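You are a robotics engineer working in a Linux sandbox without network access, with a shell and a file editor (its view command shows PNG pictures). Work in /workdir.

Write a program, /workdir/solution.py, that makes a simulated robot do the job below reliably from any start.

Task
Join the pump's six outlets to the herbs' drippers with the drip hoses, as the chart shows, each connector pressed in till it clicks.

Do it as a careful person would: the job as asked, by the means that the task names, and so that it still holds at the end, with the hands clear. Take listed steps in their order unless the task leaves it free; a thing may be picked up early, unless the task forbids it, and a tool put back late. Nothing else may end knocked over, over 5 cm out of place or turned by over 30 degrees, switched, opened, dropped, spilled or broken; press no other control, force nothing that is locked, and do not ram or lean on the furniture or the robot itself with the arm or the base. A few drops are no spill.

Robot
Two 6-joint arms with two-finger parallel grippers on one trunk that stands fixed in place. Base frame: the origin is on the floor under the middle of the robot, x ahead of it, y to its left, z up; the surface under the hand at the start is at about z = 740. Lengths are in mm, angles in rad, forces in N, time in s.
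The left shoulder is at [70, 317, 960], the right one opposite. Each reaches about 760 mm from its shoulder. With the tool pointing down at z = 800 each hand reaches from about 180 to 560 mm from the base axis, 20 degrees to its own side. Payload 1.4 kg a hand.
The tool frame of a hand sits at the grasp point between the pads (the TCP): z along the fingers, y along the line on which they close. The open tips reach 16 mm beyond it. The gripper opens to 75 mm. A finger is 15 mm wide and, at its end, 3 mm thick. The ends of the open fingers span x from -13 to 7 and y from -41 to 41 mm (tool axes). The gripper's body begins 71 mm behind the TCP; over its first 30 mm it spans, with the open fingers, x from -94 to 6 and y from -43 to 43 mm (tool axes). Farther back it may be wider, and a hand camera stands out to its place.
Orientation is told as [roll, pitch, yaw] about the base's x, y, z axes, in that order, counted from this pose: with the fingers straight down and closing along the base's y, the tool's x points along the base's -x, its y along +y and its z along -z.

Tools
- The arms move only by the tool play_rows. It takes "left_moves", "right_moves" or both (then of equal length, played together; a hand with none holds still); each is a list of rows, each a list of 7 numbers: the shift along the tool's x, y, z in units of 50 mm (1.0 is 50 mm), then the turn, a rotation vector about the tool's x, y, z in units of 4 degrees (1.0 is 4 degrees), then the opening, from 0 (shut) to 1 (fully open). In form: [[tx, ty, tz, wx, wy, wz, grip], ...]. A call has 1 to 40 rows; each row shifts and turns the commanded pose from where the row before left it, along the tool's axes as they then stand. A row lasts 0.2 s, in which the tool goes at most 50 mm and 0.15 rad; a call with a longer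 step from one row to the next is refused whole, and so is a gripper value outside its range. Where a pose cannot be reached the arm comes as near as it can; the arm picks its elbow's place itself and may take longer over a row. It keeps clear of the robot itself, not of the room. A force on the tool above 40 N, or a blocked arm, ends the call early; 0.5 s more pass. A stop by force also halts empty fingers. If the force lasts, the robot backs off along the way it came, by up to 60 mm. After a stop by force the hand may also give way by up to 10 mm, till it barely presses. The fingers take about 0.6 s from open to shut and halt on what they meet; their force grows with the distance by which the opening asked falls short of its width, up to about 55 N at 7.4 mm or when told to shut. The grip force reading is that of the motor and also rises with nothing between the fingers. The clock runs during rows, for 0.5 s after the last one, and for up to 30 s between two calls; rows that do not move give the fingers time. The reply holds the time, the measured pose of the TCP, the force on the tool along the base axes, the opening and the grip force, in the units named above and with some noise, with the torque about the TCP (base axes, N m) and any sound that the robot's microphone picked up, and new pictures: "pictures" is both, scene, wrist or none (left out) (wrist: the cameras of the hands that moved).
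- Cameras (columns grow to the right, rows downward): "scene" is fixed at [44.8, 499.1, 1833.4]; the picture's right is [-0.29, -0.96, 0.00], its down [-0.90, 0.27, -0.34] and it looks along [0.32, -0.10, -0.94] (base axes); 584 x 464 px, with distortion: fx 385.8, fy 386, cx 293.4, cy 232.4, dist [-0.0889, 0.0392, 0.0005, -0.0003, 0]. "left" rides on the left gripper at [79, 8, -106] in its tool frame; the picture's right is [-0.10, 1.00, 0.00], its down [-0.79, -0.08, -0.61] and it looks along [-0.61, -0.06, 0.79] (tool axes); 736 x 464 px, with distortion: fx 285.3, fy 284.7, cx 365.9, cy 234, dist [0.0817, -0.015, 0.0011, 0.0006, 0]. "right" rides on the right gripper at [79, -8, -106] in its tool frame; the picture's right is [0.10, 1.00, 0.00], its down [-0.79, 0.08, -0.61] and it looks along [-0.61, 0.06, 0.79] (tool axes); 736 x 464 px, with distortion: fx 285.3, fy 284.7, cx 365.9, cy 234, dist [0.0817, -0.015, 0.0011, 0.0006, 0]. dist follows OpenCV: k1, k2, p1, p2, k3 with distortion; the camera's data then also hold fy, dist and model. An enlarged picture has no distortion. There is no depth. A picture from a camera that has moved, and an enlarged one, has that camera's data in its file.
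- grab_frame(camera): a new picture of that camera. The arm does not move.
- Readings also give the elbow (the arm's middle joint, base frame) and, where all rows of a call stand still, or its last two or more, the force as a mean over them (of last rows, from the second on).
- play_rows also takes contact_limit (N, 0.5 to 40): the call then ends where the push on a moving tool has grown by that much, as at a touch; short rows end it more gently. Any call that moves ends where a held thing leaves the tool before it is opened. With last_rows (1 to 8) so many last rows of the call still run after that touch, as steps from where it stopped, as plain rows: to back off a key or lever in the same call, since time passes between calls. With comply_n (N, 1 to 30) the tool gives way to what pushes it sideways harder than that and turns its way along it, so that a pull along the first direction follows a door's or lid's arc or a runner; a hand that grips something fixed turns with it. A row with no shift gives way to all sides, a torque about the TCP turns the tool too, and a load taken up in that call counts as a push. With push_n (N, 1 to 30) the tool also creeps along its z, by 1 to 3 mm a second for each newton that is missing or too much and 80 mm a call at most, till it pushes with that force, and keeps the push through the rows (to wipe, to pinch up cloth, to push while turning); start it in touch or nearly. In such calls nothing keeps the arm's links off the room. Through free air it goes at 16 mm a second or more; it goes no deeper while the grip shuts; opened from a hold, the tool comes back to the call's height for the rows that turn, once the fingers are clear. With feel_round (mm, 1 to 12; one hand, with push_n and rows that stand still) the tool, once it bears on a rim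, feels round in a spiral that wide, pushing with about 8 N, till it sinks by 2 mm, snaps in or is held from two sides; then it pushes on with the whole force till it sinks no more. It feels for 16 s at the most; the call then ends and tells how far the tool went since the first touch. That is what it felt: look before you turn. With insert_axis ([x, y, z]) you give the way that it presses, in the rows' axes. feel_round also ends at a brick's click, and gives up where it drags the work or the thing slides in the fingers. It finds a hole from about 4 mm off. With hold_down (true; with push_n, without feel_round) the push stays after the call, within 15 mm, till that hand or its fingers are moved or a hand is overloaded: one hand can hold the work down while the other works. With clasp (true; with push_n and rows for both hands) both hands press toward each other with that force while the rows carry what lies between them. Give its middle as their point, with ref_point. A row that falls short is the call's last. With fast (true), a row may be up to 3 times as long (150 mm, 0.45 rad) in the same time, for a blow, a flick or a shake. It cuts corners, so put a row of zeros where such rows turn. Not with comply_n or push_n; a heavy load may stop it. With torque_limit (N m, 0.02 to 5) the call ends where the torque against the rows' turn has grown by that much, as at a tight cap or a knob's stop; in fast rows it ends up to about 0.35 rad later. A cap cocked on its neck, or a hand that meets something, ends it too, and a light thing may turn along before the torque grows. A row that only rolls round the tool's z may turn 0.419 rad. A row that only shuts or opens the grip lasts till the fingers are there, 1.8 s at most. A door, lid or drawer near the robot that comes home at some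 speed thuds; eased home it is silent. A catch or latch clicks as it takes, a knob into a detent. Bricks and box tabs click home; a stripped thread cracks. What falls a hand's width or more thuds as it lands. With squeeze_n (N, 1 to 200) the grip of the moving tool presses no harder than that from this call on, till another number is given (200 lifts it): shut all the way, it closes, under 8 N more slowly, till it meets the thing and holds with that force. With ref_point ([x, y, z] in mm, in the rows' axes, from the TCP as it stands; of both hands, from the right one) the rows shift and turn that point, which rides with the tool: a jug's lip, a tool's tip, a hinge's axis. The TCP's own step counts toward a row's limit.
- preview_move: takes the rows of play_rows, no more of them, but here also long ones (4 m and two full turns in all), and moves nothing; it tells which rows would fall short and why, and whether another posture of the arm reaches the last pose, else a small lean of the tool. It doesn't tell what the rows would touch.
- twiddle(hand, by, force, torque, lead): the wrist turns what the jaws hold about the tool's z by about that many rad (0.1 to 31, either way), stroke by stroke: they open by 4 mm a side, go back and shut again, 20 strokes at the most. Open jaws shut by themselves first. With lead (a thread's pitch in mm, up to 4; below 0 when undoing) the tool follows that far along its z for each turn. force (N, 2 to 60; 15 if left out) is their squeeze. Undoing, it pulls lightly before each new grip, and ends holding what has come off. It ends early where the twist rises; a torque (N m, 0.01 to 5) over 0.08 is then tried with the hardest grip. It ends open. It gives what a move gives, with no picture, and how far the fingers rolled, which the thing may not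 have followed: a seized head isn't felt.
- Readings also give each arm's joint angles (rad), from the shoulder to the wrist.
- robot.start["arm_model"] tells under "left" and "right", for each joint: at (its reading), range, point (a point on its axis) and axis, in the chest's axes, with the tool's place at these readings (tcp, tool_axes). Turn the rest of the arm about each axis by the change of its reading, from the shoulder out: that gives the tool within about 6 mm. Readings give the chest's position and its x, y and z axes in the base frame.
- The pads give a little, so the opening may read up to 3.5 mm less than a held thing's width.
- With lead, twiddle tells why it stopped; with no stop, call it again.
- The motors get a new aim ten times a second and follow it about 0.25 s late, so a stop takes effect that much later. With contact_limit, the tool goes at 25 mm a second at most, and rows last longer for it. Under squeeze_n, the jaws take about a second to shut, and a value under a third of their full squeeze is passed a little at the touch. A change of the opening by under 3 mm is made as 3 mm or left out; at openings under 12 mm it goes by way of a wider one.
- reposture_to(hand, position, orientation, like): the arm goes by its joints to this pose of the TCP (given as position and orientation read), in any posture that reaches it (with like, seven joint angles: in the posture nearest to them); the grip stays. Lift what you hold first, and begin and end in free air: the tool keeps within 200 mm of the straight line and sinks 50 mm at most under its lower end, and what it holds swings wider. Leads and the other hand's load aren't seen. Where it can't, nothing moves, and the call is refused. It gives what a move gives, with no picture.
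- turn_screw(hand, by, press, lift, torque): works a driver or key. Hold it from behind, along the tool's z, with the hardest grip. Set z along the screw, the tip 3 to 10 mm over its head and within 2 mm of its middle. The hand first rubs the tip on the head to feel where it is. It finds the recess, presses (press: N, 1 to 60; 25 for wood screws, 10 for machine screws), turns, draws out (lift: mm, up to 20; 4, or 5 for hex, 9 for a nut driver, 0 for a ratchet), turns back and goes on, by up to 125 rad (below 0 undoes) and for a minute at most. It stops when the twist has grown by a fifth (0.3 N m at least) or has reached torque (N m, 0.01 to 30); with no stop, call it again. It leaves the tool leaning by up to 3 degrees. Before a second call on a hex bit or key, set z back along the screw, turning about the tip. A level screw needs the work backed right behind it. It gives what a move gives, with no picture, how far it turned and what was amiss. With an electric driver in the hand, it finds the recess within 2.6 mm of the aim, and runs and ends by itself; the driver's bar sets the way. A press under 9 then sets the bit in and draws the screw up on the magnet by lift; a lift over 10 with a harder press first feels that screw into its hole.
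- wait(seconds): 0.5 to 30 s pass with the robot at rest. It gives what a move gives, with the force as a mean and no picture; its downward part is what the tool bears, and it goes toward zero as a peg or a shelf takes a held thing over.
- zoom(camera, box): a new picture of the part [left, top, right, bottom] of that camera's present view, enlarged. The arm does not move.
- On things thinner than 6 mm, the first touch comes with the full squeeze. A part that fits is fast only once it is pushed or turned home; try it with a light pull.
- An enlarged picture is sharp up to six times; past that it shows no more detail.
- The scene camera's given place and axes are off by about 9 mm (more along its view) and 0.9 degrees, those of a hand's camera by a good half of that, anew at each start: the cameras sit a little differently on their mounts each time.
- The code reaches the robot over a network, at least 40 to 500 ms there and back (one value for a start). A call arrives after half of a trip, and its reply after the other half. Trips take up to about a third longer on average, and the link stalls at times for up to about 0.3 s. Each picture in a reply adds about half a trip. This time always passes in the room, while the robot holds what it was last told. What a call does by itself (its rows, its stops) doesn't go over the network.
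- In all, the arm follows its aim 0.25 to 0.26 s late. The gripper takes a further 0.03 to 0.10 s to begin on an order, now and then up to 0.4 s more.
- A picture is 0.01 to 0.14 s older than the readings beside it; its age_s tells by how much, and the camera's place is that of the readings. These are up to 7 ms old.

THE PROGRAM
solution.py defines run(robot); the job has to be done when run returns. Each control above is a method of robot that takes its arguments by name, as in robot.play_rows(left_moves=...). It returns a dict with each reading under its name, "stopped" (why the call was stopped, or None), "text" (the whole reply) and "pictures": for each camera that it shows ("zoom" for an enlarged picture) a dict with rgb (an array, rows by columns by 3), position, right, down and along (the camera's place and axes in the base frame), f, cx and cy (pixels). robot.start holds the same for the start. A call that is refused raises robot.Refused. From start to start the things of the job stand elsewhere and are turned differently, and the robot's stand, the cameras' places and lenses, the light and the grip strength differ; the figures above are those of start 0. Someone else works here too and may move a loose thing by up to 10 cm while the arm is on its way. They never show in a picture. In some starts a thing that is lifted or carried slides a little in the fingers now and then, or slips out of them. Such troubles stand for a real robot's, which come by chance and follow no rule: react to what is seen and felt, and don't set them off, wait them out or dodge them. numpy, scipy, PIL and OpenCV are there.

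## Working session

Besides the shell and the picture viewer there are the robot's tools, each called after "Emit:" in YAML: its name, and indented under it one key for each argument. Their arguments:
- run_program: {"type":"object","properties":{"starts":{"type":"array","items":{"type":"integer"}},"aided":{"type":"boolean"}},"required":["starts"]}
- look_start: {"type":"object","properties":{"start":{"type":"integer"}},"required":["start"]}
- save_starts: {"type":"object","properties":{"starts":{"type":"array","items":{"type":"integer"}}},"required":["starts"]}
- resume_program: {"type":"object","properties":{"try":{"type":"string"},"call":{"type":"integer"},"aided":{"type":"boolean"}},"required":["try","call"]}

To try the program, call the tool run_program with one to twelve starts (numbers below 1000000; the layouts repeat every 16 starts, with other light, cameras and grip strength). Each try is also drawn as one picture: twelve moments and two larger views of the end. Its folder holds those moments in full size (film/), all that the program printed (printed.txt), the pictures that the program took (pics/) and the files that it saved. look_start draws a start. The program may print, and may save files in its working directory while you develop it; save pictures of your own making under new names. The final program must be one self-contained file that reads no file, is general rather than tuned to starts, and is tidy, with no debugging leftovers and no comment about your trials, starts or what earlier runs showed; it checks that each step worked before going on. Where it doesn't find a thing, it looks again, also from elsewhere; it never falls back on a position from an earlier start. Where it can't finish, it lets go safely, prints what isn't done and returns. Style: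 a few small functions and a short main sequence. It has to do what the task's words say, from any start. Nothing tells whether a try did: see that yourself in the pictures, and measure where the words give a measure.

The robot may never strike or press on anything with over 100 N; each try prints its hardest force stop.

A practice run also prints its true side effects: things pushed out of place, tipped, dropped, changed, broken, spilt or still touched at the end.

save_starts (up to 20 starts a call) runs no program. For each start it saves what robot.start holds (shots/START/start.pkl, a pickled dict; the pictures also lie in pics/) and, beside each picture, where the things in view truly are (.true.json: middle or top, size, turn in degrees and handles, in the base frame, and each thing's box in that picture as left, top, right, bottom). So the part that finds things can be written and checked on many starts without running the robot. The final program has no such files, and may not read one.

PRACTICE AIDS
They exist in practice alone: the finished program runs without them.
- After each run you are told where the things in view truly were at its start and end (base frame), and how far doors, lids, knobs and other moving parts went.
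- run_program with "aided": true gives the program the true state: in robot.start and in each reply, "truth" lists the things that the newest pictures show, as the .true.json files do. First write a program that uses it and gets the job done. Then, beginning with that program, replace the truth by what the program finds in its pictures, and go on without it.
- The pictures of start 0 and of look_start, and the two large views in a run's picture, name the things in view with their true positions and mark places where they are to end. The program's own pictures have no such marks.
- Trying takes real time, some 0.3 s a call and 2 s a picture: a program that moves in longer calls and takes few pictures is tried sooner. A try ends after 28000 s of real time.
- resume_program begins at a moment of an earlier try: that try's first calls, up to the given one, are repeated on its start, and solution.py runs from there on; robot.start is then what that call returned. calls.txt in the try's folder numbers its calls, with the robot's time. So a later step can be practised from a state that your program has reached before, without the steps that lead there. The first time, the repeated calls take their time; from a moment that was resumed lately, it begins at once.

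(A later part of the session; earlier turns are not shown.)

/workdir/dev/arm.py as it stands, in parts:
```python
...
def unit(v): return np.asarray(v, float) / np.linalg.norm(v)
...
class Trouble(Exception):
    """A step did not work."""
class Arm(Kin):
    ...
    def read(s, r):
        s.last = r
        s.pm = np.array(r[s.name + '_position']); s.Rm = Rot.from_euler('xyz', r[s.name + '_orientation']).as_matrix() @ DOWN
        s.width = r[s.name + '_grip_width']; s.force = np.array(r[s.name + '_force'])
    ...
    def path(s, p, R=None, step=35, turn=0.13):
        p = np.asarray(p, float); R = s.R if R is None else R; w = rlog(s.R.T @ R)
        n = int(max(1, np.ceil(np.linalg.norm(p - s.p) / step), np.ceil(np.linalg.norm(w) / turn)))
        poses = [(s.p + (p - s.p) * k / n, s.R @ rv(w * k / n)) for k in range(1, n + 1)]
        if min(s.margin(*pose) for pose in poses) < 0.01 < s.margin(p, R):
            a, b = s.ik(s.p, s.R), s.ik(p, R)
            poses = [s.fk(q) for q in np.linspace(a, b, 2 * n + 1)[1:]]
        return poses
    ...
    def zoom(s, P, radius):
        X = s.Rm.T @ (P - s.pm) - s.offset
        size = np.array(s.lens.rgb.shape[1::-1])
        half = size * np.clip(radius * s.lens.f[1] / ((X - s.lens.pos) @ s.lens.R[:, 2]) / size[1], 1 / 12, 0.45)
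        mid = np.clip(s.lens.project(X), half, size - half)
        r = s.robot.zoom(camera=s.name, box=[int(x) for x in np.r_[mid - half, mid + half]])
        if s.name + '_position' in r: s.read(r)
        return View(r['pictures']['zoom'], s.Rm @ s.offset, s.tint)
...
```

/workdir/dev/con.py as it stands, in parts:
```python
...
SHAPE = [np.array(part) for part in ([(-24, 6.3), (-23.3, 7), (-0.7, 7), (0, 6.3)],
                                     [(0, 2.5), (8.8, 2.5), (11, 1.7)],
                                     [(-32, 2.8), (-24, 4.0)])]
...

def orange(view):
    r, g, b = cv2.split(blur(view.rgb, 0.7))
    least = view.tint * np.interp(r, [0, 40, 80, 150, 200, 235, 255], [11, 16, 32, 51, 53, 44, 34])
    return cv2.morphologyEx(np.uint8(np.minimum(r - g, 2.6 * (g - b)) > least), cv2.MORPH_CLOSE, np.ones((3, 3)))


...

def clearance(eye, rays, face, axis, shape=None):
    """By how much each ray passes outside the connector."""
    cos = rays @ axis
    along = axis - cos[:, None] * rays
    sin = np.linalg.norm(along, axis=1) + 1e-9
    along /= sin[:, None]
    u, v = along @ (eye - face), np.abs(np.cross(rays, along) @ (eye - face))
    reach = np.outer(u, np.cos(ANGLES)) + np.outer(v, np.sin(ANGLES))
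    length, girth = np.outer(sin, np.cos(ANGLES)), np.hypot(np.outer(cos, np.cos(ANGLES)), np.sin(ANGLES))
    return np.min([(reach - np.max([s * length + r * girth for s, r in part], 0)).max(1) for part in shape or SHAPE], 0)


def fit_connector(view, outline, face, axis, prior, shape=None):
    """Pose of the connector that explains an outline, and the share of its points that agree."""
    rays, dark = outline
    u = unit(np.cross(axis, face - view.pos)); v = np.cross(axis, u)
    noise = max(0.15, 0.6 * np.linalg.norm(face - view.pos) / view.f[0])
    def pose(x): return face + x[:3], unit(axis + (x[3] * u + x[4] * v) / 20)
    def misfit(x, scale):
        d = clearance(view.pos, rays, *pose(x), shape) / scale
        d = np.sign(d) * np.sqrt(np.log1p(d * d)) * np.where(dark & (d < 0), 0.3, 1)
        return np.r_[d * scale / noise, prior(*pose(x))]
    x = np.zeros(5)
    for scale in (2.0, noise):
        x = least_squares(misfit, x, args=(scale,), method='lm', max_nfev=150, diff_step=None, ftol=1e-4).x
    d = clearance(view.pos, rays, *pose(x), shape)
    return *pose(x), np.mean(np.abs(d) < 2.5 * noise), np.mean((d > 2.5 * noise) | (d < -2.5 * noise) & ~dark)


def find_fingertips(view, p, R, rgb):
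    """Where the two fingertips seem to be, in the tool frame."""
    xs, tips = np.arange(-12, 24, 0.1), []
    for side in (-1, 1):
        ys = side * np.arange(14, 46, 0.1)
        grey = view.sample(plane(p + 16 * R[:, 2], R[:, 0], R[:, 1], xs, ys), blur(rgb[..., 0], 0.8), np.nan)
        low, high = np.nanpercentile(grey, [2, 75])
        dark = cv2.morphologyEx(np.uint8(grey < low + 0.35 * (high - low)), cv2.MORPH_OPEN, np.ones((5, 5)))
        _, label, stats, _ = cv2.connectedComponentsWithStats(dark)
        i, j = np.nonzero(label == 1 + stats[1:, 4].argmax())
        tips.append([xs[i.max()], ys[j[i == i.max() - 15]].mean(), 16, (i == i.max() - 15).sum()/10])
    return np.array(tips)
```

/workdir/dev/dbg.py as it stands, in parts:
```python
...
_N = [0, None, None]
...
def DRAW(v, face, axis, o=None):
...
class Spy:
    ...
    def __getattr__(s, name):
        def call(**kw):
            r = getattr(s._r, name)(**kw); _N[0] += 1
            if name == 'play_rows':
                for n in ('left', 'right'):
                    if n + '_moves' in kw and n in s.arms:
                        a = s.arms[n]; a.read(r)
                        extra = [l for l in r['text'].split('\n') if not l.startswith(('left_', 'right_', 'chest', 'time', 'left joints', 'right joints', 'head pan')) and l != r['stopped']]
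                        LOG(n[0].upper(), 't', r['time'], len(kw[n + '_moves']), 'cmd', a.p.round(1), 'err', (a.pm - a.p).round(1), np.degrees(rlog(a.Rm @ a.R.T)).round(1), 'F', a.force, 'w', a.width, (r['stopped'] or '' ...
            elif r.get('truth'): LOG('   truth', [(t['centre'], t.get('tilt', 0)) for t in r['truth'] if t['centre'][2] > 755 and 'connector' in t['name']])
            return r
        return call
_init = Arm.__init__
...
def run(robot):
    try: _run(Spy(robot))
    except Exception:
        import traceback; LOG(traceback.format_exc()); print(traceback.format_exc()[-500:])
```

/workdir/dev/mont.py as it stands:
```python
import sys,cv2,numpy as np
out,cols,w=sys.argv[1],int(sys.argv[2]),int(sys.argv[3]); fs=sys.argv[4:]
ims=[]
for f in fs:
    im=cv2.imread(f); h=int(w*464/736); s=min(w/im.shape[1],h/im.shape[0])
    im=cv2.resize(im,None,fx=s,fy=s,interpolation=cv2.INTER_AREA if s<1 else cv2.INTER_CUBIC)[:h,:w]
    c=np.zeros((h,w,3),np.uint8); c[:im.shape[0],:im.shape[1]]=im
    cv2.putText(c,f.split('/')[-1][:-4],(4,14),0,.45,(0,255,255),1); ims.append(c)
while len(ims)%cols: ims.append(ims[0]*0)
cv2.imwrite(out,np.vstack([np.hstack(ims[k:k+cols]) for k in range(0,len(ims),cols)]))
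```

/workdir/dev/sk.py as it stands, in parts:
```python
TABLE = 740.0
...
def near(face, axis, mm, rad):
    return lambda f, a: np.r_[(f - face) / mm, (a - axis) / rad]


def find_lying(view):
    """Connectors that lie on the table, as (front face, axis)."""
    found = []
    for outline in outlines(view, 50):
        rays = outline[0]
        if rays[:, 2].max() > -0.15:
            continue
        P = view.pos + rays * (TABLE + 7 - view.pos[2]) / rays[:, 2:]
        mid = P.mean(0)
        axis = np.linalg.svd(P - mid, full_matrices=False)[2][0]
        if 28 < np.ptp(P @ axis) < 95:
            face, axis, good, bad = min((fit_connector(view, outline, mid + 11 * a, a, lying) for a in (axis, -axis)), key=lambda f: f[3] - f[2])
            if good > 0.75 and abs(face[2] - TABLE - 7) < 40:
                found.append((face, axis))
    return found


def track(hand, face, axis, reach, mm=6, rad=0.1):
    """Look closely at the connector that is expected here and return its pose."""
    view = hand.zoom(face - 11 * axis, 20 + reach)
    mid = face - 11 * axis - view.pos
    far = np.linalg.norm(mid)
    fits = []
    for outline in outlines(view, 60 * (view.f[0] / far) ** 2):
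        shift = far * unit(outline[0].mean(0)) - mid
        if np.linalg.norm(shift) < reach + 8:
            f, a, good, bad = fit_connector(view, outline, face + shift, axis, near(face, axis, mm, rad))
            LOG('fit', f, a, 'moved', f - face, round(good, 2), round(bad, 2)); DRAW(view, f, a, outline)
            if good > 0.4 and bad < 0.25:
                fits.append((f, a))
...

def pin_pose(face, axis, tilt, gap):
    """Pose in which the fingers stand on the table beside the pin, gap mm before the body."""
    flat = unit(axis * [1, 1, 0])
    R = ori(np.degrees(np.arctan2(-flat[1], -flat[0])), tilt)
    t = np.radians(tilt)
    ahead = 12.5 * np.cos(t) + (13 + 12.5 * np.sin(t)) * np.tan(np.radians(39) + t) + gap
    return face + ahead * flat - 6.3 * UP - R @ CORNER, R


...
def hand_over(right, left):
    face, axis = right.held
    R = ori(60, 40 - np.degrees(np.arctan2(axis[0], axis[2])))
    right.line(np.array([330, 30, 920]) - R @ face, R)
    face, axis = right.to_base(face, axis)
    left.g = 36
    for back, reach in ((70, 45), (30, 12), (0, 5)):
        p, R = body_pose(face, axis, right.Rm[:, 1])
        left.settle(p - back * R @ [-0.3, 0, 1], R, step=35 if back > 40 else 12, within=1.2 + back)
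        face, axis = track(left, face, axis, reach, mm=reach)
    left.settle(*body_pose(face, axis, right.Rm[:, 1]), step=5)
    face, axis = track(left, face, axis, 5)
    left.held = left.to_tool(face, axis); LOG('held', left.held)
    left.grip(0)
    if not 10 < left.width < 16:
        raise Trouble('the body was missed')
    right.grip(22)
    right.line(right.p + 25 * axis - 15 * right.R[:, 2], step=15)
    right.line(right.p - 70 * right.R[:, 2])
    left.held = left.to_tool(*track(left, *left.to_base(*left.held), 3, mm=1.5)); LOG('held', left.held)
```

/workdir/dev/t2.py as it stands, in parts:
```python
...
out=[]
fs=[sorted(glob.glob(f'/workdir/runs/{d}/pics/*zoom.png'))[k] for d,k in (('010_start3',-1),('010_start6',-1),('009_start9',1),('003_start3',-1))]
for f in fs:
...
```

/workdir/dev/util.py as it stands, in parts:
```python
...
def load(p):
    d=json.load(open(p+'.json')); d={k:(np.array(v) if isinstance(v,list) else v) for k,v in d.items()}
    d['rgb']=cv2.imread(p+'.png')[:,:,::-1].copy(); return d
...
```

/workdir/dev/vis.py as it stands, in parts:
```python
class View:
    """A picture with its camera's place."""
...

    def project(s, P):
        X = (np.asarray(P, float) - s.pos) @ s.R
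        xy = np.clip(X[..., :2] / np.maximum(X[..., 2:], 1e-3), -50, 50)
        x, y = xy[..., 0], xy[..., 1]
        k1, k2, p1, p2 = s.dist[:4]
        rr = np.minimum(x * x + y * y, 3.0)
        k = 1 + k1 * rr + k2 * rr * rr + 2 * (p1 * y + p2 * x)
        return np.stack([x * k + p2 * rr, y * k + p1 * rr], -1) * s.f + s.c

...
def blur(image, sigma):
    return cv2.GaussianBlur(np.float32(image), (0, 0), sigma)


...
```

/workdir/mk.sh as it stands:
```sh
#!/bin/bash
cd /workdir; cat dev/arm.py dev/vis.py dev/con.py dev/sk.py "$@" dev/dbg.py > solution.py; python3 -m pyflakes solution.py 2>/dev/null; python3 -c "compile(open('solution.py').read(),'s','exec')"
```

View /workdir/tmp/m.jpg

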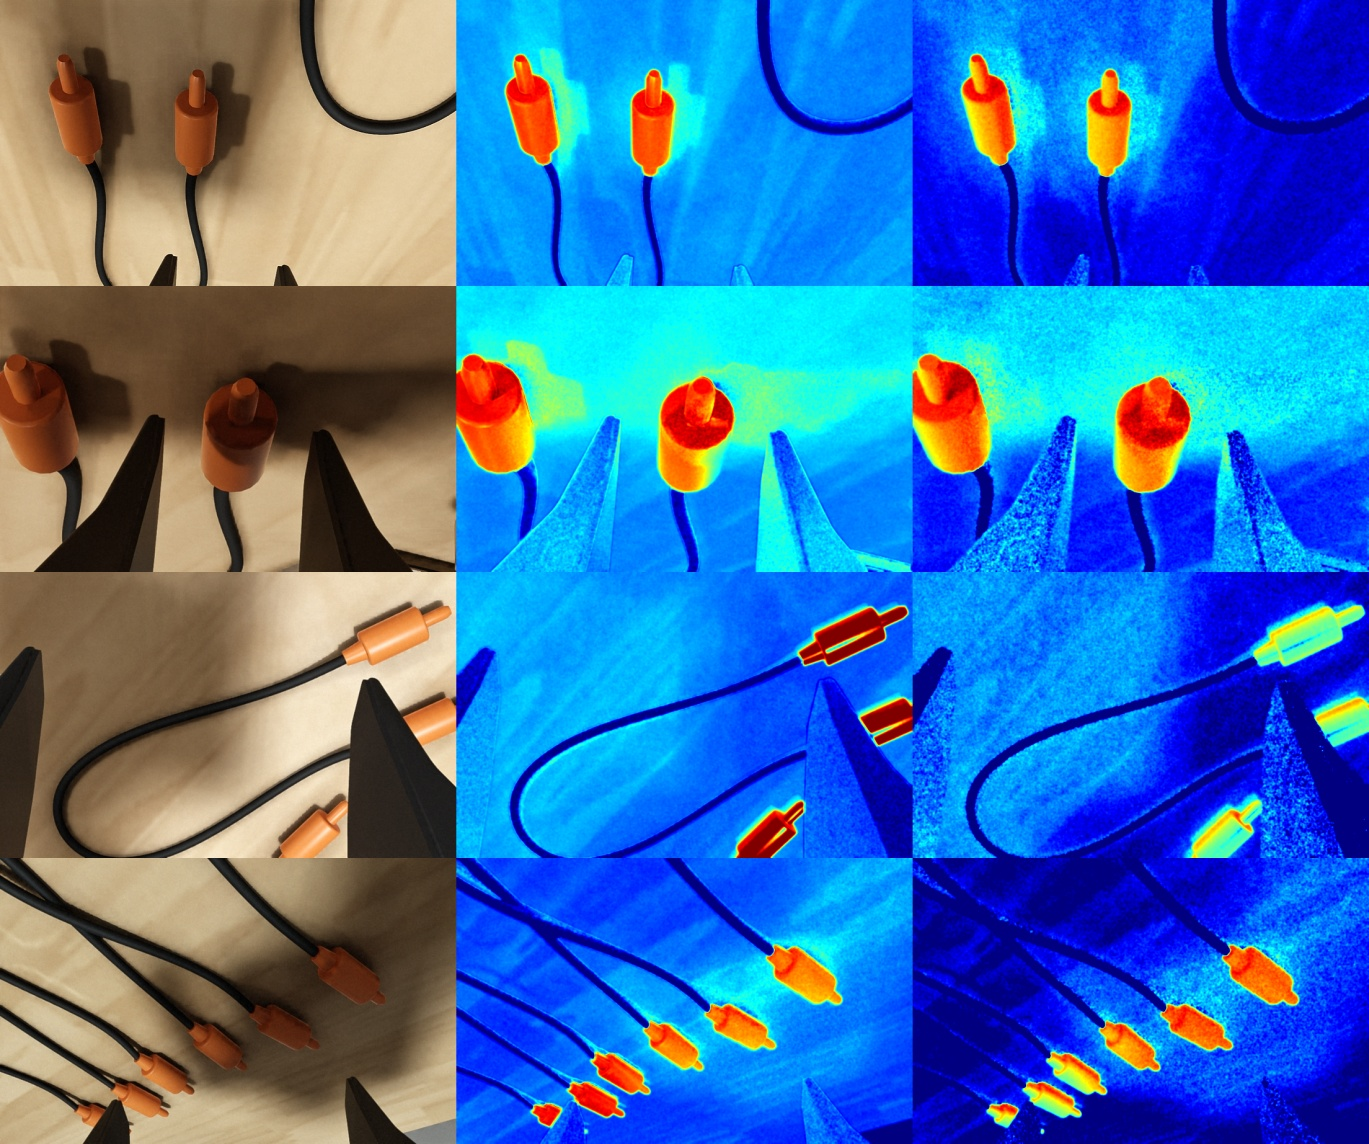

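```bash
cd /workdir && python3 - <<'EOF'
s=open('dev/con.py').read()
head=s[:s.index('def orange')]
clear=s[s.index('def clearance'):s.index('def fit_connector')].replace(", shape=None","").replace("shape or SHAPE","SHAPE")
tips=s[s.index('def find_fingertips'):]
new='''def orangeness(rgb, tint):
    """About 1 on a connector, 0.3 on the table and 0.6 in its shadows."""
    r, g, b = cv2.split(blur(rgb, 0.8))
    strength = (r - g) / (tint * np.interp(r, [0, 40, 80, 150, 200, 235, 255], [11, 18, 35, 52, 53, 44, 34]))
    hue = (r - g) / (np.abs(r - b) + 6)
    return np.float32((np.clip(strength / 3.2, 0, 0.55) + np.clip(1.5 * hue - 0.45, 0, 0.55)) * np.clip(9.2 - 10 * hue, 0, 1))


def silhouette(view, face, axis):
    u = unit(np.cross(axis, face - view.pos))
    turn = np.linspace(0, 2 * np.pi, 41)
    ring = np.outer(np.cos(turn), u) + np.outer(np.sin(turn), np.cross(axis, u))
    mask = np.zeros(view.rgb.shape[:2], np.uint8)
    for part in SHAPE:
        uv = view.project(np.vstack([face + s * axis + r * ring for s, r in part]))
        cv2.fillConvexPoly(mask, cv2.convexHull(np.int32(uv * 16)), 1, shift=4)
    return mask


def edges(view, mask, reach):
    """Rays through the orange edges within reach pixels of the mask's outline, which of them border on something dark,
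    and how many places were searched."""
    contours = cv2.findContours(mask, cv2.RETR_EXTERNAL, cv2.CHAIN_APPROX_NONE)[0]
    if not contours:
        return np.zeros((0, 3)), np.zeros(0, bool), 1
    uv = max(contours, key=len)[:, 0].astype(float)
    normal = gaussian_filter1d(uv, 1.5, 0, order=1, mode='wrap')[:, ::-1] * [-1, 1]
    normal /= np.linalg.norm(normal, axis=1, keepdims=True) + 1e-9
    w = int(np.clip(len(uv) / 40, 4, 9))
    uv, normal = uv[::len(uv) // 160 + 1], normal[::len(uv) // 160 + 1]
    t = np.arange(-int(2 * reach) - w, int(2 * reach) + w + 1) / 2
    x, y = np.float32(uv[:, None] + t[:, None] * normal[:, None]).transpose(2, 0, 1)
    level, colour = (cv2.remap(image, x, y, cv2.INTER_LINEAR, borderMode=cv2.BORDER_REPLICATE) for image in (view.orange, view.rgb))
    inner, outer = level[:, :-2 * w], level[:, 2 * w:]
    drop = (np.clip(inner, 0.45, 1.1) - np.clip(outer, 0.45, 1.1)) * (1 - 0.3 * (t[w:-w] / reach) ** 2)
    k, best = np.arange(len(uv)), drop.argmax(1)
    colour = colour[k[:, None], best[:, None] + np.arange(2 * w + 1)]
    inside, outside = colour[:, :2].mean(1), colour[:, -2:].mean(1)
    share = np.einsum('ijk,ik->ij', colour - outside[:, None], inside - outside) / (((inside - outside) ** 2).sum(1, keepdims=True) + 1)
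    uv = uv + normal * (t[best] - 0.25 + np.clip(share, 0, 1).sum(1) / 2)[:, None]
    seen = drop[k, best] > 0.13
    return view.rays(uv)[seen], (outside[:, 0] < 0.45 * inside[:, 0])[seen], len(uv)


'''+clear+'''def align(view, face, axis, reach):
    """Shift the connector across the line of sight, by up to reach mm, onto the best matching orange patch."""
    mid = face - 11 * axis
    scale = view.scale(mid)
    k = min(1.0, 1.5 / scale)
    level, mask = (cv2.resize(np.float32(a), None, fx=k, fy=k, interpolation=cv2.INTER_AREA) for a in (np.clip(view.orange - 0.55, 0, 0.35), silhouette(view, face, axis)))
    n = int(reach * scale * k) + 1
    score = cv2.matchTemplate(np.pad(level, n), mask - 0.8 * blur(mask, 4 * scale * k), cv2.TM_CCORR)
    score *= 1 - 0.35 * (np.hypot(*np.mgrid[-n:n + 1, -n:n + 1]) / n)
    uv = view.project(mid) + (np.array(cv2.minMaxLoc(score)[3]) - n) / k
    return face - mid + view.pos + np.linalg.norm(mid - view.pos) * view.rays(uv)[0]


def fit_connector(view, face, axis, prior, reaches=(3, 2, 1, 0.5)):
    """Refine a connector's pose on its outline; also gives the share of the outline that is borne out."""
    scale = view.scale(face)
    noise = max(0.15, 0.5 / scale)
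    for reach in reaches:
        rays, dark, count = edges(view, silhouette(view, face, axis), max(2.0, reach * scale))
        if len(rays) < 10:
            return face, axis, 0.0
        u = unit(np.cross(axis, face - view.pos))
        moves = np.block([[np.eye(3), np.zeros((3, 3))], [0.5 * u, 0.05 * u], [0.5 * np.cross(axis, u), 0.05 * np.cross(axis, u)]])
        def misfit(x): return np.r_[clearance(view.pos, rays, x[:3], unit(x[3:])), prior(x[:3], unit(x[3:]))]
        x, sigma = np.r_[face, axis], max(noise, reach / 3)
        for _ in range(5):
            r = misfit(x)
            d = r[:len(rays)]
            weight = np.ones(len(r))
            weight[:len(rays)] = np.where(dark & (d < -sigma), 0.2, 0.6) / np.hypot(sigma, d)
            J = np.array([misfit(x + 0.02 * move) - r for move in moves]).T / 0.02
            x = x - np.linalg.lstsq(J * weight[:, None], r * weight, rcond=None)[0] @ moves
        face, axis = x[:3], unit(x[3:])
    view.dbg = (rays, dark)
    return face, axis, np.sum(np.abs(d) < 2.5 * noise) / count


'''
open('dev/con.py','w').write(head+new+tips)
s=open('dev/vis.py').read()
s=s.replace("    def project(s, P):","""    @cached_property
    def orange(s):
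        return orangeness(s.rgb, s.tint)

    def scale(s, P):
        \"\"\"Pixels per mm at P.\"\"\"
        return s.f[0] / max((P - s.pos) @ s.R[:, 2], 30)

    def project(s, P):""")
open('dev/vis.py','w').write(s)
s=open('dev/arm.py').read()
s="from functools import cached_property\n\n"+s
open('dev/arm.py','w').write(s)
s=open('dev/sk.py').read()
a=s.index('def find_lying'); b=s.index('def pin_pose')
s=s[:a]+'''def find_lying(view):
    """Connectors that lie on the table, as (front face, axis)."""
    found = []
    count, label = cv2.connectedComponents(np.uint8(view.orange > 0.72))
    for k in np.nonzero(np.bincount(label.ravel())[1:] > 40)[0] + 1:
        rays = view.rays(np.argwhere(label == k)[:, ::-1])
        if rays[:, 2].max() > -0.3:
            continue
        P = view.pos + rays * (TABLE + 7 - view.pos[2]) / rays[:, 2:]
        mid = P.mean(0)
        spread, axes = np.linalg.eigh(np.cov(P.T))
        if 6 ** 2 < spread[2] < 22 ** 2 and 2.5 ** 2 < spread[1] < 11 ** 2:
            face, axis, score = max((fit_connector(view, mid + 11 * a, a, lying) for a in (axes[:, 2], -axes[:, 2])), key=lambda f: f[2])
            if score > 0.7:
                found.append((face, axis))
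    return found


def track(hand, face, axis, reach, rad=0.1):
    """Look closely at the connector that is expected here and return its pose."""
    view = hand.zoom(face - 11 * axis, 20 + reach)
    f, a, score = fit_connector(view, align(view, face, axis, reach), axis, near(face, axis, reach / 2, rad))
    LOG('fit', f, a, 'moved', f - face, round(score, 2)); DRAW(view, f, a, getattr(view, 'dbg', None))
    if score < 0.4:
        raise Trouble('a connector is not where it was')
    return f, a


'''+s[b:]
open('dev/sk.py','w').write(s)
s=open('dev/dbg.py').read()
s=s.replace("""elif r.get('truth'): LOG('   truth', [(t['centre'], t.get('tilt', 0)) for t in r['truth'] if t['centre'][2] > 755 and 'connector' in t['name']])""","""elif r.get('truth'):
                tt = [(t['centre'], t.get('tilt', 0)) for t in r['truth'] if t['centre'][2] > 755 and 'connector' in t['name']]
                if tt: LOG('   truth', tt)""")
open('dev/dbg.py','w').write(s)
EOF
cat > dev/off.py <<'EOF'
import glob,json,time,os,sys
sys.path.insert(0,'/workdir/dev'); os.chdir('/workdir/tmp')
def run(r): pass
for f in os.environ.get('PARTS','arm vis con sk dbg').split(): exec(open(f'/workdir/dev/{f}.py').read())
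from util import load,save,start
for f in glob.glob('/workdir/tmp/d0*.jpg'): os.remove(f)
LOG=print
def pics(d,kind): return [f[:-4] for f in sorted(glob.glob(f'/workdir/runs/{d}/pics/*{kind}.png'),key=lambda f:int(f.split('/')[-1].split('_')[0]))]
def mont(cols,w): os.system(f'python3 /workdir/dev/mont.py /workdir/tmp/m.jpg {cols} {w} /workdir/tmp/d0*.jpg')
EOF
cat > dev/t3.py <<'EOF'
exec(open('/workdir/dev/off.py').read())
_f=fit_connector
def fit_connector(*a):
    r=_f(*a); print('   ',r[0],r[1],round(r[2],2)); return r
for f in [pics('010_start3','right')[-1],pics('010_start6','right')[-1],pics('010_start3','zoom')[-1],*pics('010_start6','zoom')[-2:],pics('009_start9','zoom')[1]]:
    v=View(load(f)); _N[0]+=1; t=time.time()
    for c in find_lying(v): DRAW(v,*c,edges(v,silhouette(v,*c),3))
    print(f,time.time()-t)
mont(3,600)
EOF
python3 dev/t3.py
```

```text
    [ 330.91 -104.2   745.68] [-0.96 -0.27 -0.01] 1.0
    [354.68 -97.8  744.17] [0.96 0.27 0.  ] 0.93
    [ 342.14 -143.05  747.27] [-0.97 -0.25 -0.  ] 1.0
    [ 365.54 -137.37  746.17] [ 0.97  0.24 -0.01] 0.94
    [455.58  53.9  762.1 ] [-0.84 -0.55 -0.01] 0.99
    [473.37  65.64 764.56] [0.83 0.56 0.  ] 0.97
    [ 504.68 -186.21  751.48] [-1.   -0.04 -0.01] 1.0
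    [ 528.15 -185.58  751.3 ] [1.   0.02 0.  ] 0.97
    [477.39  19.64 761.38] [-0.85 -0.53 -0.01] 1.0
    [496.98  31.9  761.93] [0.85 0.52 0.  ] 0.98
    [ 496.84 -142.84  759.95] [-1.   -0.06 -0.03] 1.0
    [ 522.43 -141.91  758.64] [1.   0.05 0.01] 0.97
    [470.41 350.67 750.76] [-0.31  0.95  0.01] 0.41
    [484.4  342.62 742.61] [ 0.45 -0.9   0.  ] 0.47
    [530.71 365.18 752.35] [0.56 0.83 0.02] 0.62
    [515.22 341.33 754.93] [-0.54 -0.84 -0.01] 0.62
    [531.56 464.5  744.9 ] [0.58 0.82 0.01] 0.61
    [513.63 434.94 751.05] [-0.5  -0.87 -0.01] 0.65
/workdir/runs/010_start3/pics/024_right 0.4221665859222412
    [ 303.32 -103.31  752.58] [-1.   -0.02  0.01] 0.97
    [ 327.57 -102.77  752.25] [ 1.    0.03 -0.01] 0.95
    [302.35 -63.25 752.35] [-1.   -0.01 -0.  ] 1.0
    [326.15 -63.03 755.95] [1.   0.02 0.01] 0.86
    [364.83 108.27 744.8 ] [-0.97 -0.25  0.02] 0.97
    [386.69 111.55 749.14] [ 0.97  0.25 -0.01] 0.91
    [374.73  68.57 746.79] [-0.97 -0.24  0.01] 0.98
    [396.36  72.26 751.97] [ 0.96  0.28 -0.01] 0.9
    [638.76 530.2  747.72] [-0.73 -0.68 -0.01] 0.38
    [638.4  522.55 748.79] [0.58 0.82 0.  ] 0.35
/workdir/runs/010_start6/pics/020_right 0.26529431343078613
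    [ 484.6  -191.4   764.16] [-1.   -0.04 -0.09] 0.97
    [ 508.33 -190.53  766.05] [1.   0.02 0.04] 0.84
    [ 482.02 -151.18  765.8 ] [-1.   -0.04 -0.08] 1.0
    [ 505.19 -150.28  767.84] [1.   0.04 0.04] 0.83
/workdir/runs/010_start3/pics/026_zoom 0.12408041954040527
    [373.84  73.02 740.5 ] [-0.96 -0.28 -0.02] 1.0
    [396.83  79.68 740.88] [0.96 0.28 0.02] 0.86
    [361.45 112.37 742.64] [-0.96 -0.27 -0.01] 1.0
    [384.84 118.84 742.66] [0.96 0.26 0.02] 0.82
/workdir/runs/010_start6/pics/022_zoom 0.1179342269897461
    [369.49  73.96 744.6 ] [-0.96 -0.28  0.01] 0.84
    [392.74  80.81 744.23] [ 0.96  0.29 -0.  ] 0.81
    [358.4  113.01 745.53] [-0.96 -0.28  0.01] 0.91
    [382.53 120.   744.87] [0.96 0.28 0.01] 0.93
/workdir/runs/010_start6/pics/025_zoom 0.13366246223449707
    [214.42 -65.91 748.52] [-0.95  0.32 -0.02] 1.0
    [237.18 -74.19 750.21] [ 0.95 -0.32  0.02] 0.61
    [295.44 -27.97 754.56] [-1.   -0.07 -0.02] 0.75
    [319.43 -26.2  754.83] [1.   0.08 0.01] 0.6
/workdir/runs/009_start9/pics/004_zoom 0.1234292984008789
```

View /workdir/tmp/m.jpg

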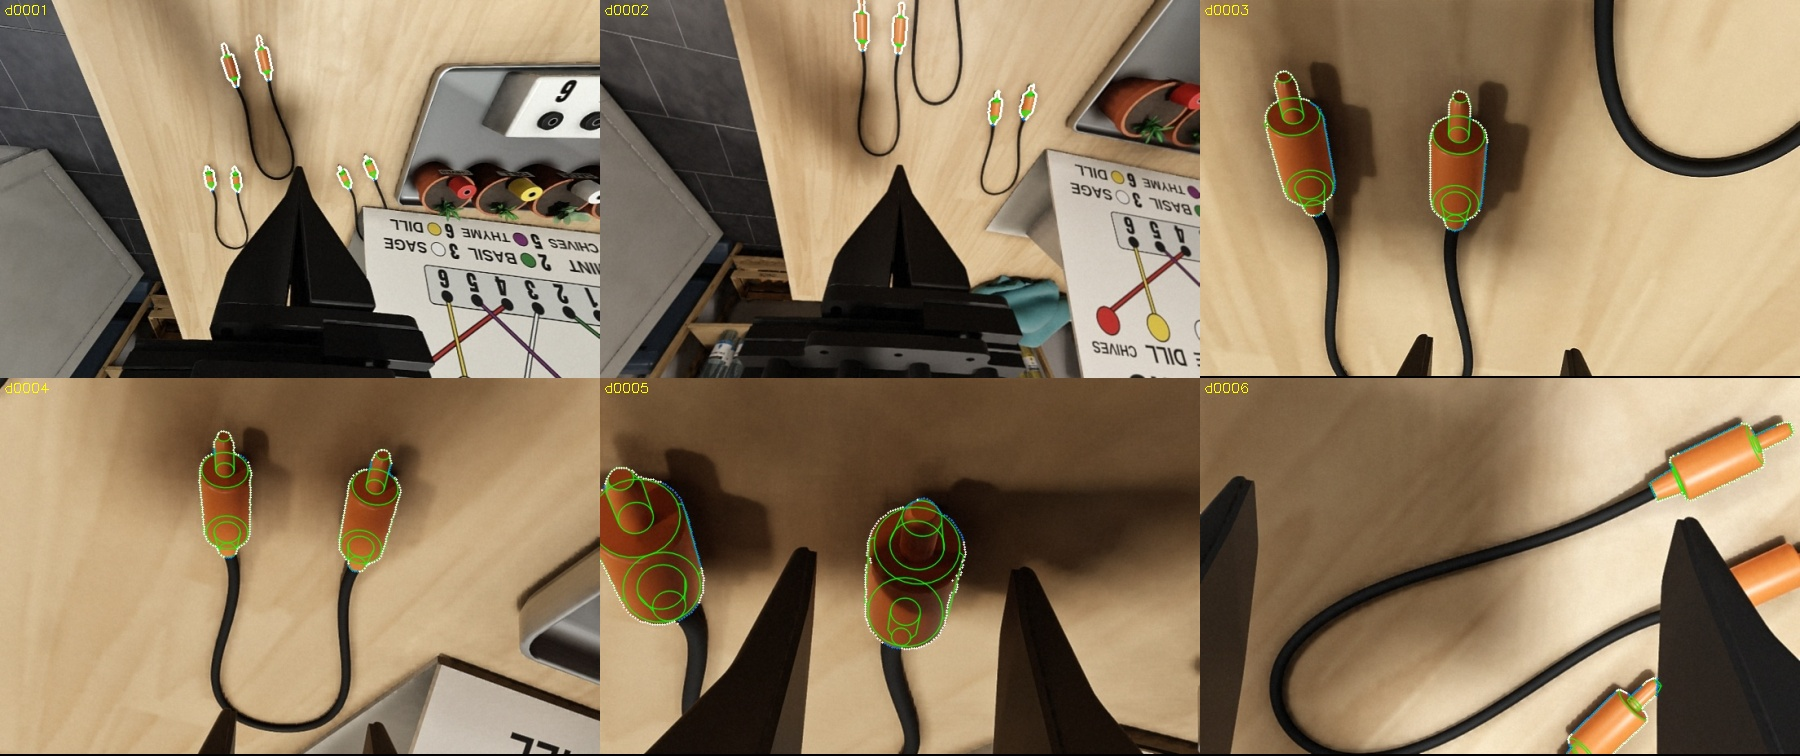

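```bash
cd /workdir && sed -i 's|np.sum(np.abs(d) < 2.5 \* noise) / count|np.sum(np.exp(-(d / (2.5 * noise)) ** 2)) / count|' dev/con.py && sed -i '/find_fingertips/d' dev/e8.py && ./mk.sh dev/e8.py
```

```text
(no output)
```

Emit:
run_program:
  starts: [3]
  aided: true

```text
start 3: the program ran to its end; ended at 35 s after 25 calls; force stops 0; side effects: dp hose6 b is still touched; picture: runs/011_start3/film.png
truly, at the start (base frame, mm): drip hose middle [426.0, -112.0, 742.0]; hose connector middle [342.0, -157.0, 747.0], turned 104.0 degrees; hose connector middle [331.0, -118.0, 747.0], turned -72.0 degrees; drip hose middle [427.0, 619.0, 744.0]; hose connector middle [386.0, 705.0, 747.0], turned 11.0 degrees; hose connector middle [424.0, 715.0, 747.0], turned 15.0 degrees; drip hose middle [482.0, 613.0, 742.0]; hose connector middle [460.0, 706.0, 747.0], turned -2.0 degrees; hose connector middle [500.0, 706.0, 747.0], turned -177.0 degrees; drip hose middle [556.0, 624.0, 742.0]; hose connector middle [534.0, 716.0, 747.0], turned -1.0 degrees; hose connector middle [574.0, 717.0, 747.0], turned -176.0 degrees; drip hose middle [547.0, 64.0, 745.0]; hose connector middle [475.0, 3.0, 747.0], turned -60.0 degrees; hose connector middle [454.0, 37.0, 747.0], turned 123.0 degrees; drip hose middle [590.0, -178.0, 742.0]
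truly, at the end (base frame, mm): drip hose middle [426.0, -112.0, 743.0]; hose connector middle [342.0, -157.0, 747.0], turned 85.0 degrees; hose connector middle [331.0, -118.0, 747.0], turned -50.0 degrees; drip hose middle [427.0, 619.0, 744.0]; hose connector middle [386.0, 705.0, 747.0], turned 11.0 degrees; hose connector middle [424.0, 715.0, 747.0], turned 15.0 degrees; drip hose middle [482.0, 613.0, 742.0]; hose connector middle [460.0, 706.0, 747.0], turned -2.0 degrees; hose connector middle [500.0, 706.0, 747.0], turned -177.0 degrees; drip hose middle [556.0, 624.0, 742.0]; hose connector middle [534.0, 716.0, 747.0], turned -1.0 degrees; hose connector middle [574.0, 717.0, 747.0], turned -176.0 degrees; drip hose middle [547.0, 64.0, 745.0]; hose connector middle [474.0, 5.0, 747.0], turned -60.0 degrees; hose connector middle [454.0, 37.0, 747.0], turned 123.0 degrees; drip hose middle [428.0, 85.0, 859.0]
Traceback (most recent call last):
  File "solution.py", line 482, in run
    try: _run(Spy(robot))
         ~~~~^^^^^^^^^^^^
  File "solution.py", line 431, in run
    hand_over(right, left)
    ~~~~~~~~~^^^^^^^^^^^^^
  File "solution.py", line 408, in hand_over
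    face, axis = track(left, face, axis, reach, mm=reach)
                 ~~~~~^^^^^^^^^^^^^^^^^^^^^^^^^^^^^^^^^^^
TypeError: track() got an unexpected keyword argument 'mm'
```

```bash
cd /workdir && tail -n +20 runs/011_start3/log.txt | head -70 | cut -c1-200; python3 dev/mont.py tmp/m.jpg 4 450 runs/011_start*/d*.jpg $(ls runs/011_start3/pics/*.png | tail -2)
```

```text
[19] R t 22.1 2 cmd [ 471.  -153.6  769.3] err [0.  1.3 0.6] [ 0.  -0.1  0.1] F [ 0.9 -0.1 -0.2] w 8.1  
[20] R t 24.4 8 cmd [ 474.6 -152.7  769.9] err [0.8 0.4 1.5] [ 0.1 -0.3 -0. ] F [-1.3  0.1  1.3] w 8.1  
[21] R t 25.5 2 cmd [ 474.6 -152.7  769.9] err [ 0.9 -0.1  1.5] [ 0.  -0.1 -0.1] F [-2.2 -1.   2.2] w 3.4  
[22] R t 26.6 2 cmd [ 474.6 -152.7  799.9] err [ 0.1 -0.1 -1.6] [-0.1  0.1 -0. ] F [ 0.   0.3 -0.8] w 3.4  
[23] R t 28.5 6 cmd [ 474.6 -152.7  999.9] err [-0.9  1.3 -1.4] [-0.   0.2  0.1] F [-1.7 -1.5 -1.3] w 3.4  
[24] R t 31.1 10 cmd [321.4  14.9 920.3] err [ 1.3 -2.4 -0.3] [-0.2  0.2 -0.4] F [ 1.7  1.8 -1.7] w 3.4  
[25] L t 34.6 14 cmd [ 340.5   43.2 1010.8] err [-1.2 -0.4  0.5] [ 0.  -0.2 -0. ] F [-2.6 -0.4 -1.3] w 35.9  
[25] Traceback (most recent call last):
  File "solution.py", line 482, in run
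    try: _run(Spy(robot))
         ~~~~^^^^^^^^^^^^
  File "solution.py", line 431, in run
    hand_over(right, left)
    ~~~~~~~~~^^^^^^^^^^^^^
  File "solution.py", line 408, in hand_over
    face, axis = track(left, face, axis, reach, mm=reach)
                 ~~~~~^^^^^^^^^^^^^^^^^^^^^^^^^^^^^^^^^^^
TypeError: track() got an unexpected keyword argument 'mm'
```

View /workdir/tmp/m.jpg

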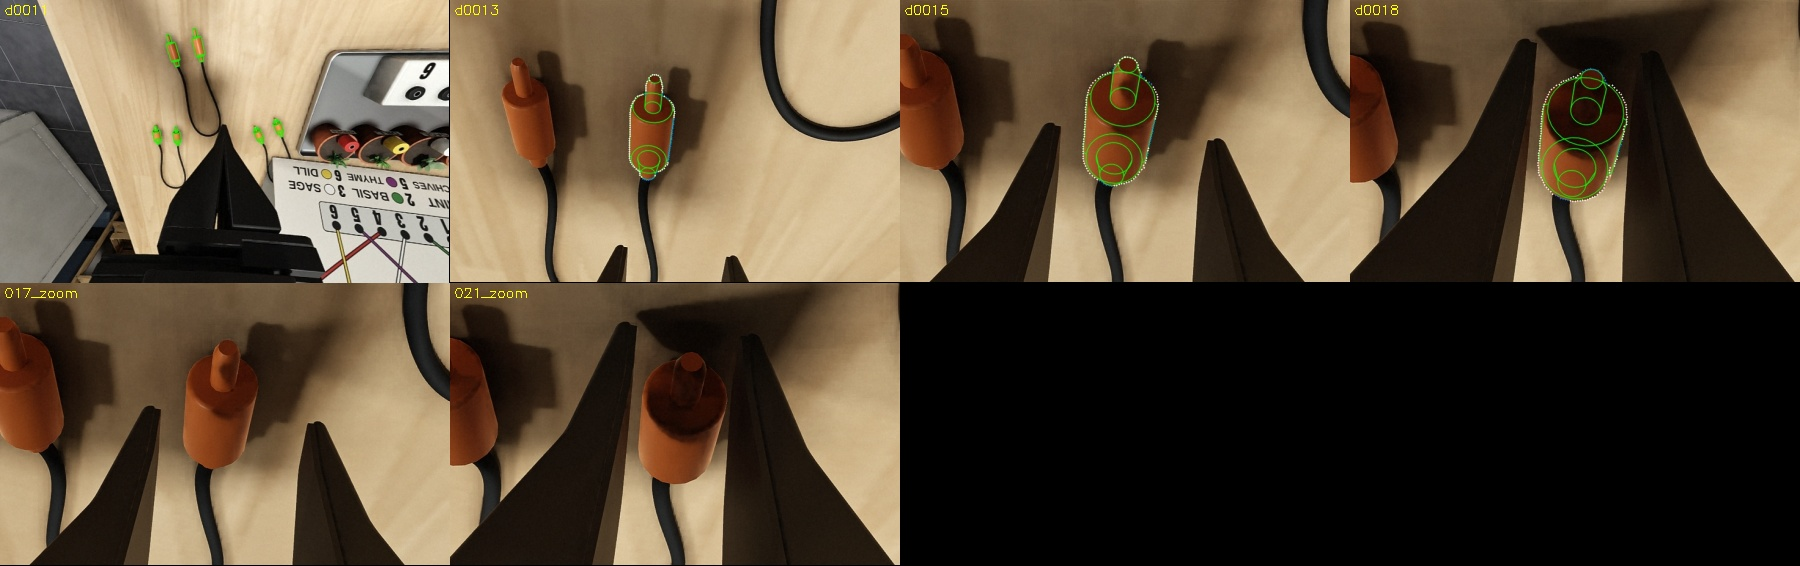

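```bash
cd /workdir && sed -i 's/, mm=reach)/)/; s/, 3, mm=1.5)/, 3)/' dev/sk.py && sed -i 's/print(traceback.format_exc()\[-500:\])/print(traceback.format_exc()[-150:])/' dev/dbg.py && ./mk.sh dev/e8.py
```

```text
(no output)
```

Emit:
run_program:
  starts: [3]
  aided: true

```text
start 3: the program ran to its end; ended at 53 s after 41 calls; force stops 0; side effects: dp hose6 b is still touched; picture: runs/012_start3/film.png
truly, at the start (base frame, mm): drip hose middle [426.0, -112.0, 742.0]; hose connector middle [342.0, -157.0, 747.0], turned 104.0 degrees; hose connector middle [331.0, -118.0, 747.0], turned -72.0 degrees; drip hose middle [427.0, 619.0, 744.0]; hose connector middle [386.0, 705.0, 747.0], turned 11.0 degrees; hose connector middle [424.0, 715.0, 747.0], turned 15.0 degrees; drip hose middle [482.0, 613.0, 742.0]; hose connector middle [460.0, 706.0, 747.0], turned -2.0 degrees; hose connector middle [500.0, 706.0, 747.0], turned -177.0 degrees; drip hose middle [556.0, 624.0, 742.0]; hose connector middle [534.0, 716.0, 747.0], turned -1.0 degrees; hose connector middle [574.0, 717.0, 747.0], turned -176.0 degrees; drip hose middle [547.0, 64.0, 745.0]; hose connector middle [475.0, 3.0, 747.0], turned -60.0 degrees; hose connector middle [454.0, 37.0, 747.0], turned 123.0 degrees; drip hose middle [590.0, -178.0, 742.0]
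truly, at the end (base frame, mm): drip hose middle [426.0, -112.0, 743.0]; hose connector middle [342.0, -157.0, 747.0], turned 88.0 degrees; hose connector middle [331.0, -118.0, 747.0], turned -57.0 degrees; drip hose middle [427.0, 619.0, 744.0]; hose connector middle [386.0, 705.0, 747.0], turned 11.0 degrees; hose connector middle [424.0, 715.0, 747.0], turned 15.0 degrees; drip hose middle [482.0, 613.0, 742.0]; hose connector middle [460.0, 706.0, 747.0], turned -2.0 degrees; hose connector middle [500.0, 706.0, 747.0], turned -177.0 degrees; drip hose middle [556.0, 624.0, 742.0]; hose connector middle [534.0, 716.0, 747.0], turned -1.0 degrees; hose connector middle [574.0, 717.0, 747.0], turned -176.0 degrees; drip hose middle [547.0, 63.0, 745.0]; hose connector middle [473.0, 6.0, 747.0], turned -61.0 degrees; hose connector middle [454.0, 37.0, 747.0], turned 123.0 degrees; drip hose middle [429.0, 81.0, 861.0]
```

```bash
cd /workdir && sed -n '/^\[25\]/,$p' runs/012_start3/log.txt | head -70 | cut -c1-200; tail -3 runs/012_start3/calls.txt | cut -c1-100; python3 dev/mont.py tmp/m.jpg 4 450 $(ls runs/012_start*/d*.jpg | tail -n +5) $(ls runs/012_start3/pics/*.png | tail -2)
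```

```text
[25] fit [336.47  28.4  887.95] [-0.43 -0.57 -0.71] moved [  6.06   0.05 -34.61] 0.82
[26] L t 36.2 13 cmd [348.9  41.9 936.1] err [-0.8  0.  -0.2] [ 0.1  0.1 -0.1] F [-1.6  0.3 -0.9] w 35.9  
[27] fit [339.83  24.64 890.61] [-0.44 -0.58 -0.69] moved [ 3.36 -3.76  2.66] 0.82
[28] L t 39.0 9 cmd [347.9  34.8 907.8] err [0.2 0.8 0.8] [ 0.1 -0.2 -0.1] F [-0.2  1.8  0.2] w 35.9  
[29] L t 40.9 6 cmd [347.9  34.8 907.8] err [0.3 0.5 0.3] [ 0.1 -0.2 -0.1] F [1.2 0.  0.4] w 35.9  
[30] fit [340.24  21.99 891.06] [-0.43 -0.57 -0.7 ] moved [ 0.41 -2.65  0.45] 0.82
[31] L t 43.2 7 cmd [348.2  31.9 908.4] err [ 0.  -1.1  1. ] [-0.1 -0.1 -0.2] F [-1.5  0.9  0.1] w 35.9  
[32] L t 45.1 6 cmd [348.2  31.9 908.4] err [ 0.  -0.1  0.8] [ 0.   0.1 -0.1] F [-0.4  0.8  0.1] w 35.9  
[33] L t 47.0 6 cmd [348.2  31.9 908.4] err [-0.4 -0.6  0.7] [ 0.   0.1 -0.2] F [-2.3  1.1  0.2] w 35.9  
[34] fit [340.13  22.08 891.55] [-0.43 -0.57 -0.7 ] moved [-0.11  0.09  0.49] 0.84
[34] held (array([ 2.44,  0.11, 21.12]), array([ 0.31, -0.01,  0.95]))
[35] L t 48.5 2 cmd [348.2  31.9 908.4] err [-0.3 -0.4  0.7] [ 0.   0.1 -0.2] F [ 0.2 -0.1 -0.4] w 12.7  
[36] R t 49.8 2 cmd [320.7  15.1 919.3] err [ 0.6 -1.3  2. ] [-0.1  0.2 -0.3] F [-0.3 -0.1 -1.3] w 22.4  
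[37] R t 51.0 3 cmd [302.6 -11.9 905.2] err [-0.6  0.  -0.3] [-0.1  0.4 -0.1] F [ 0.6  2.  -0.9] w 22.4  
[38] R t 52.1 2 cmd [268.4 -71.  920.7] err [-2.5 -0.2 -2.5] [-0.3  0.6 -0.2] F [-0.4  0.9  2.3] w 22.4  
[39] fit [340.48  21.95 892.01] [-0.43 -0.56 -0.71] moved [ 0.25 -0.34  0.46] 0.58
[39] held (array([ 2.78, -0.26, 20.75]), array([ 0.3 , -0.  ,  0.95]))
39 52.2 s zoom
40 52.6 s zoom
41 52.8 s zoom
```

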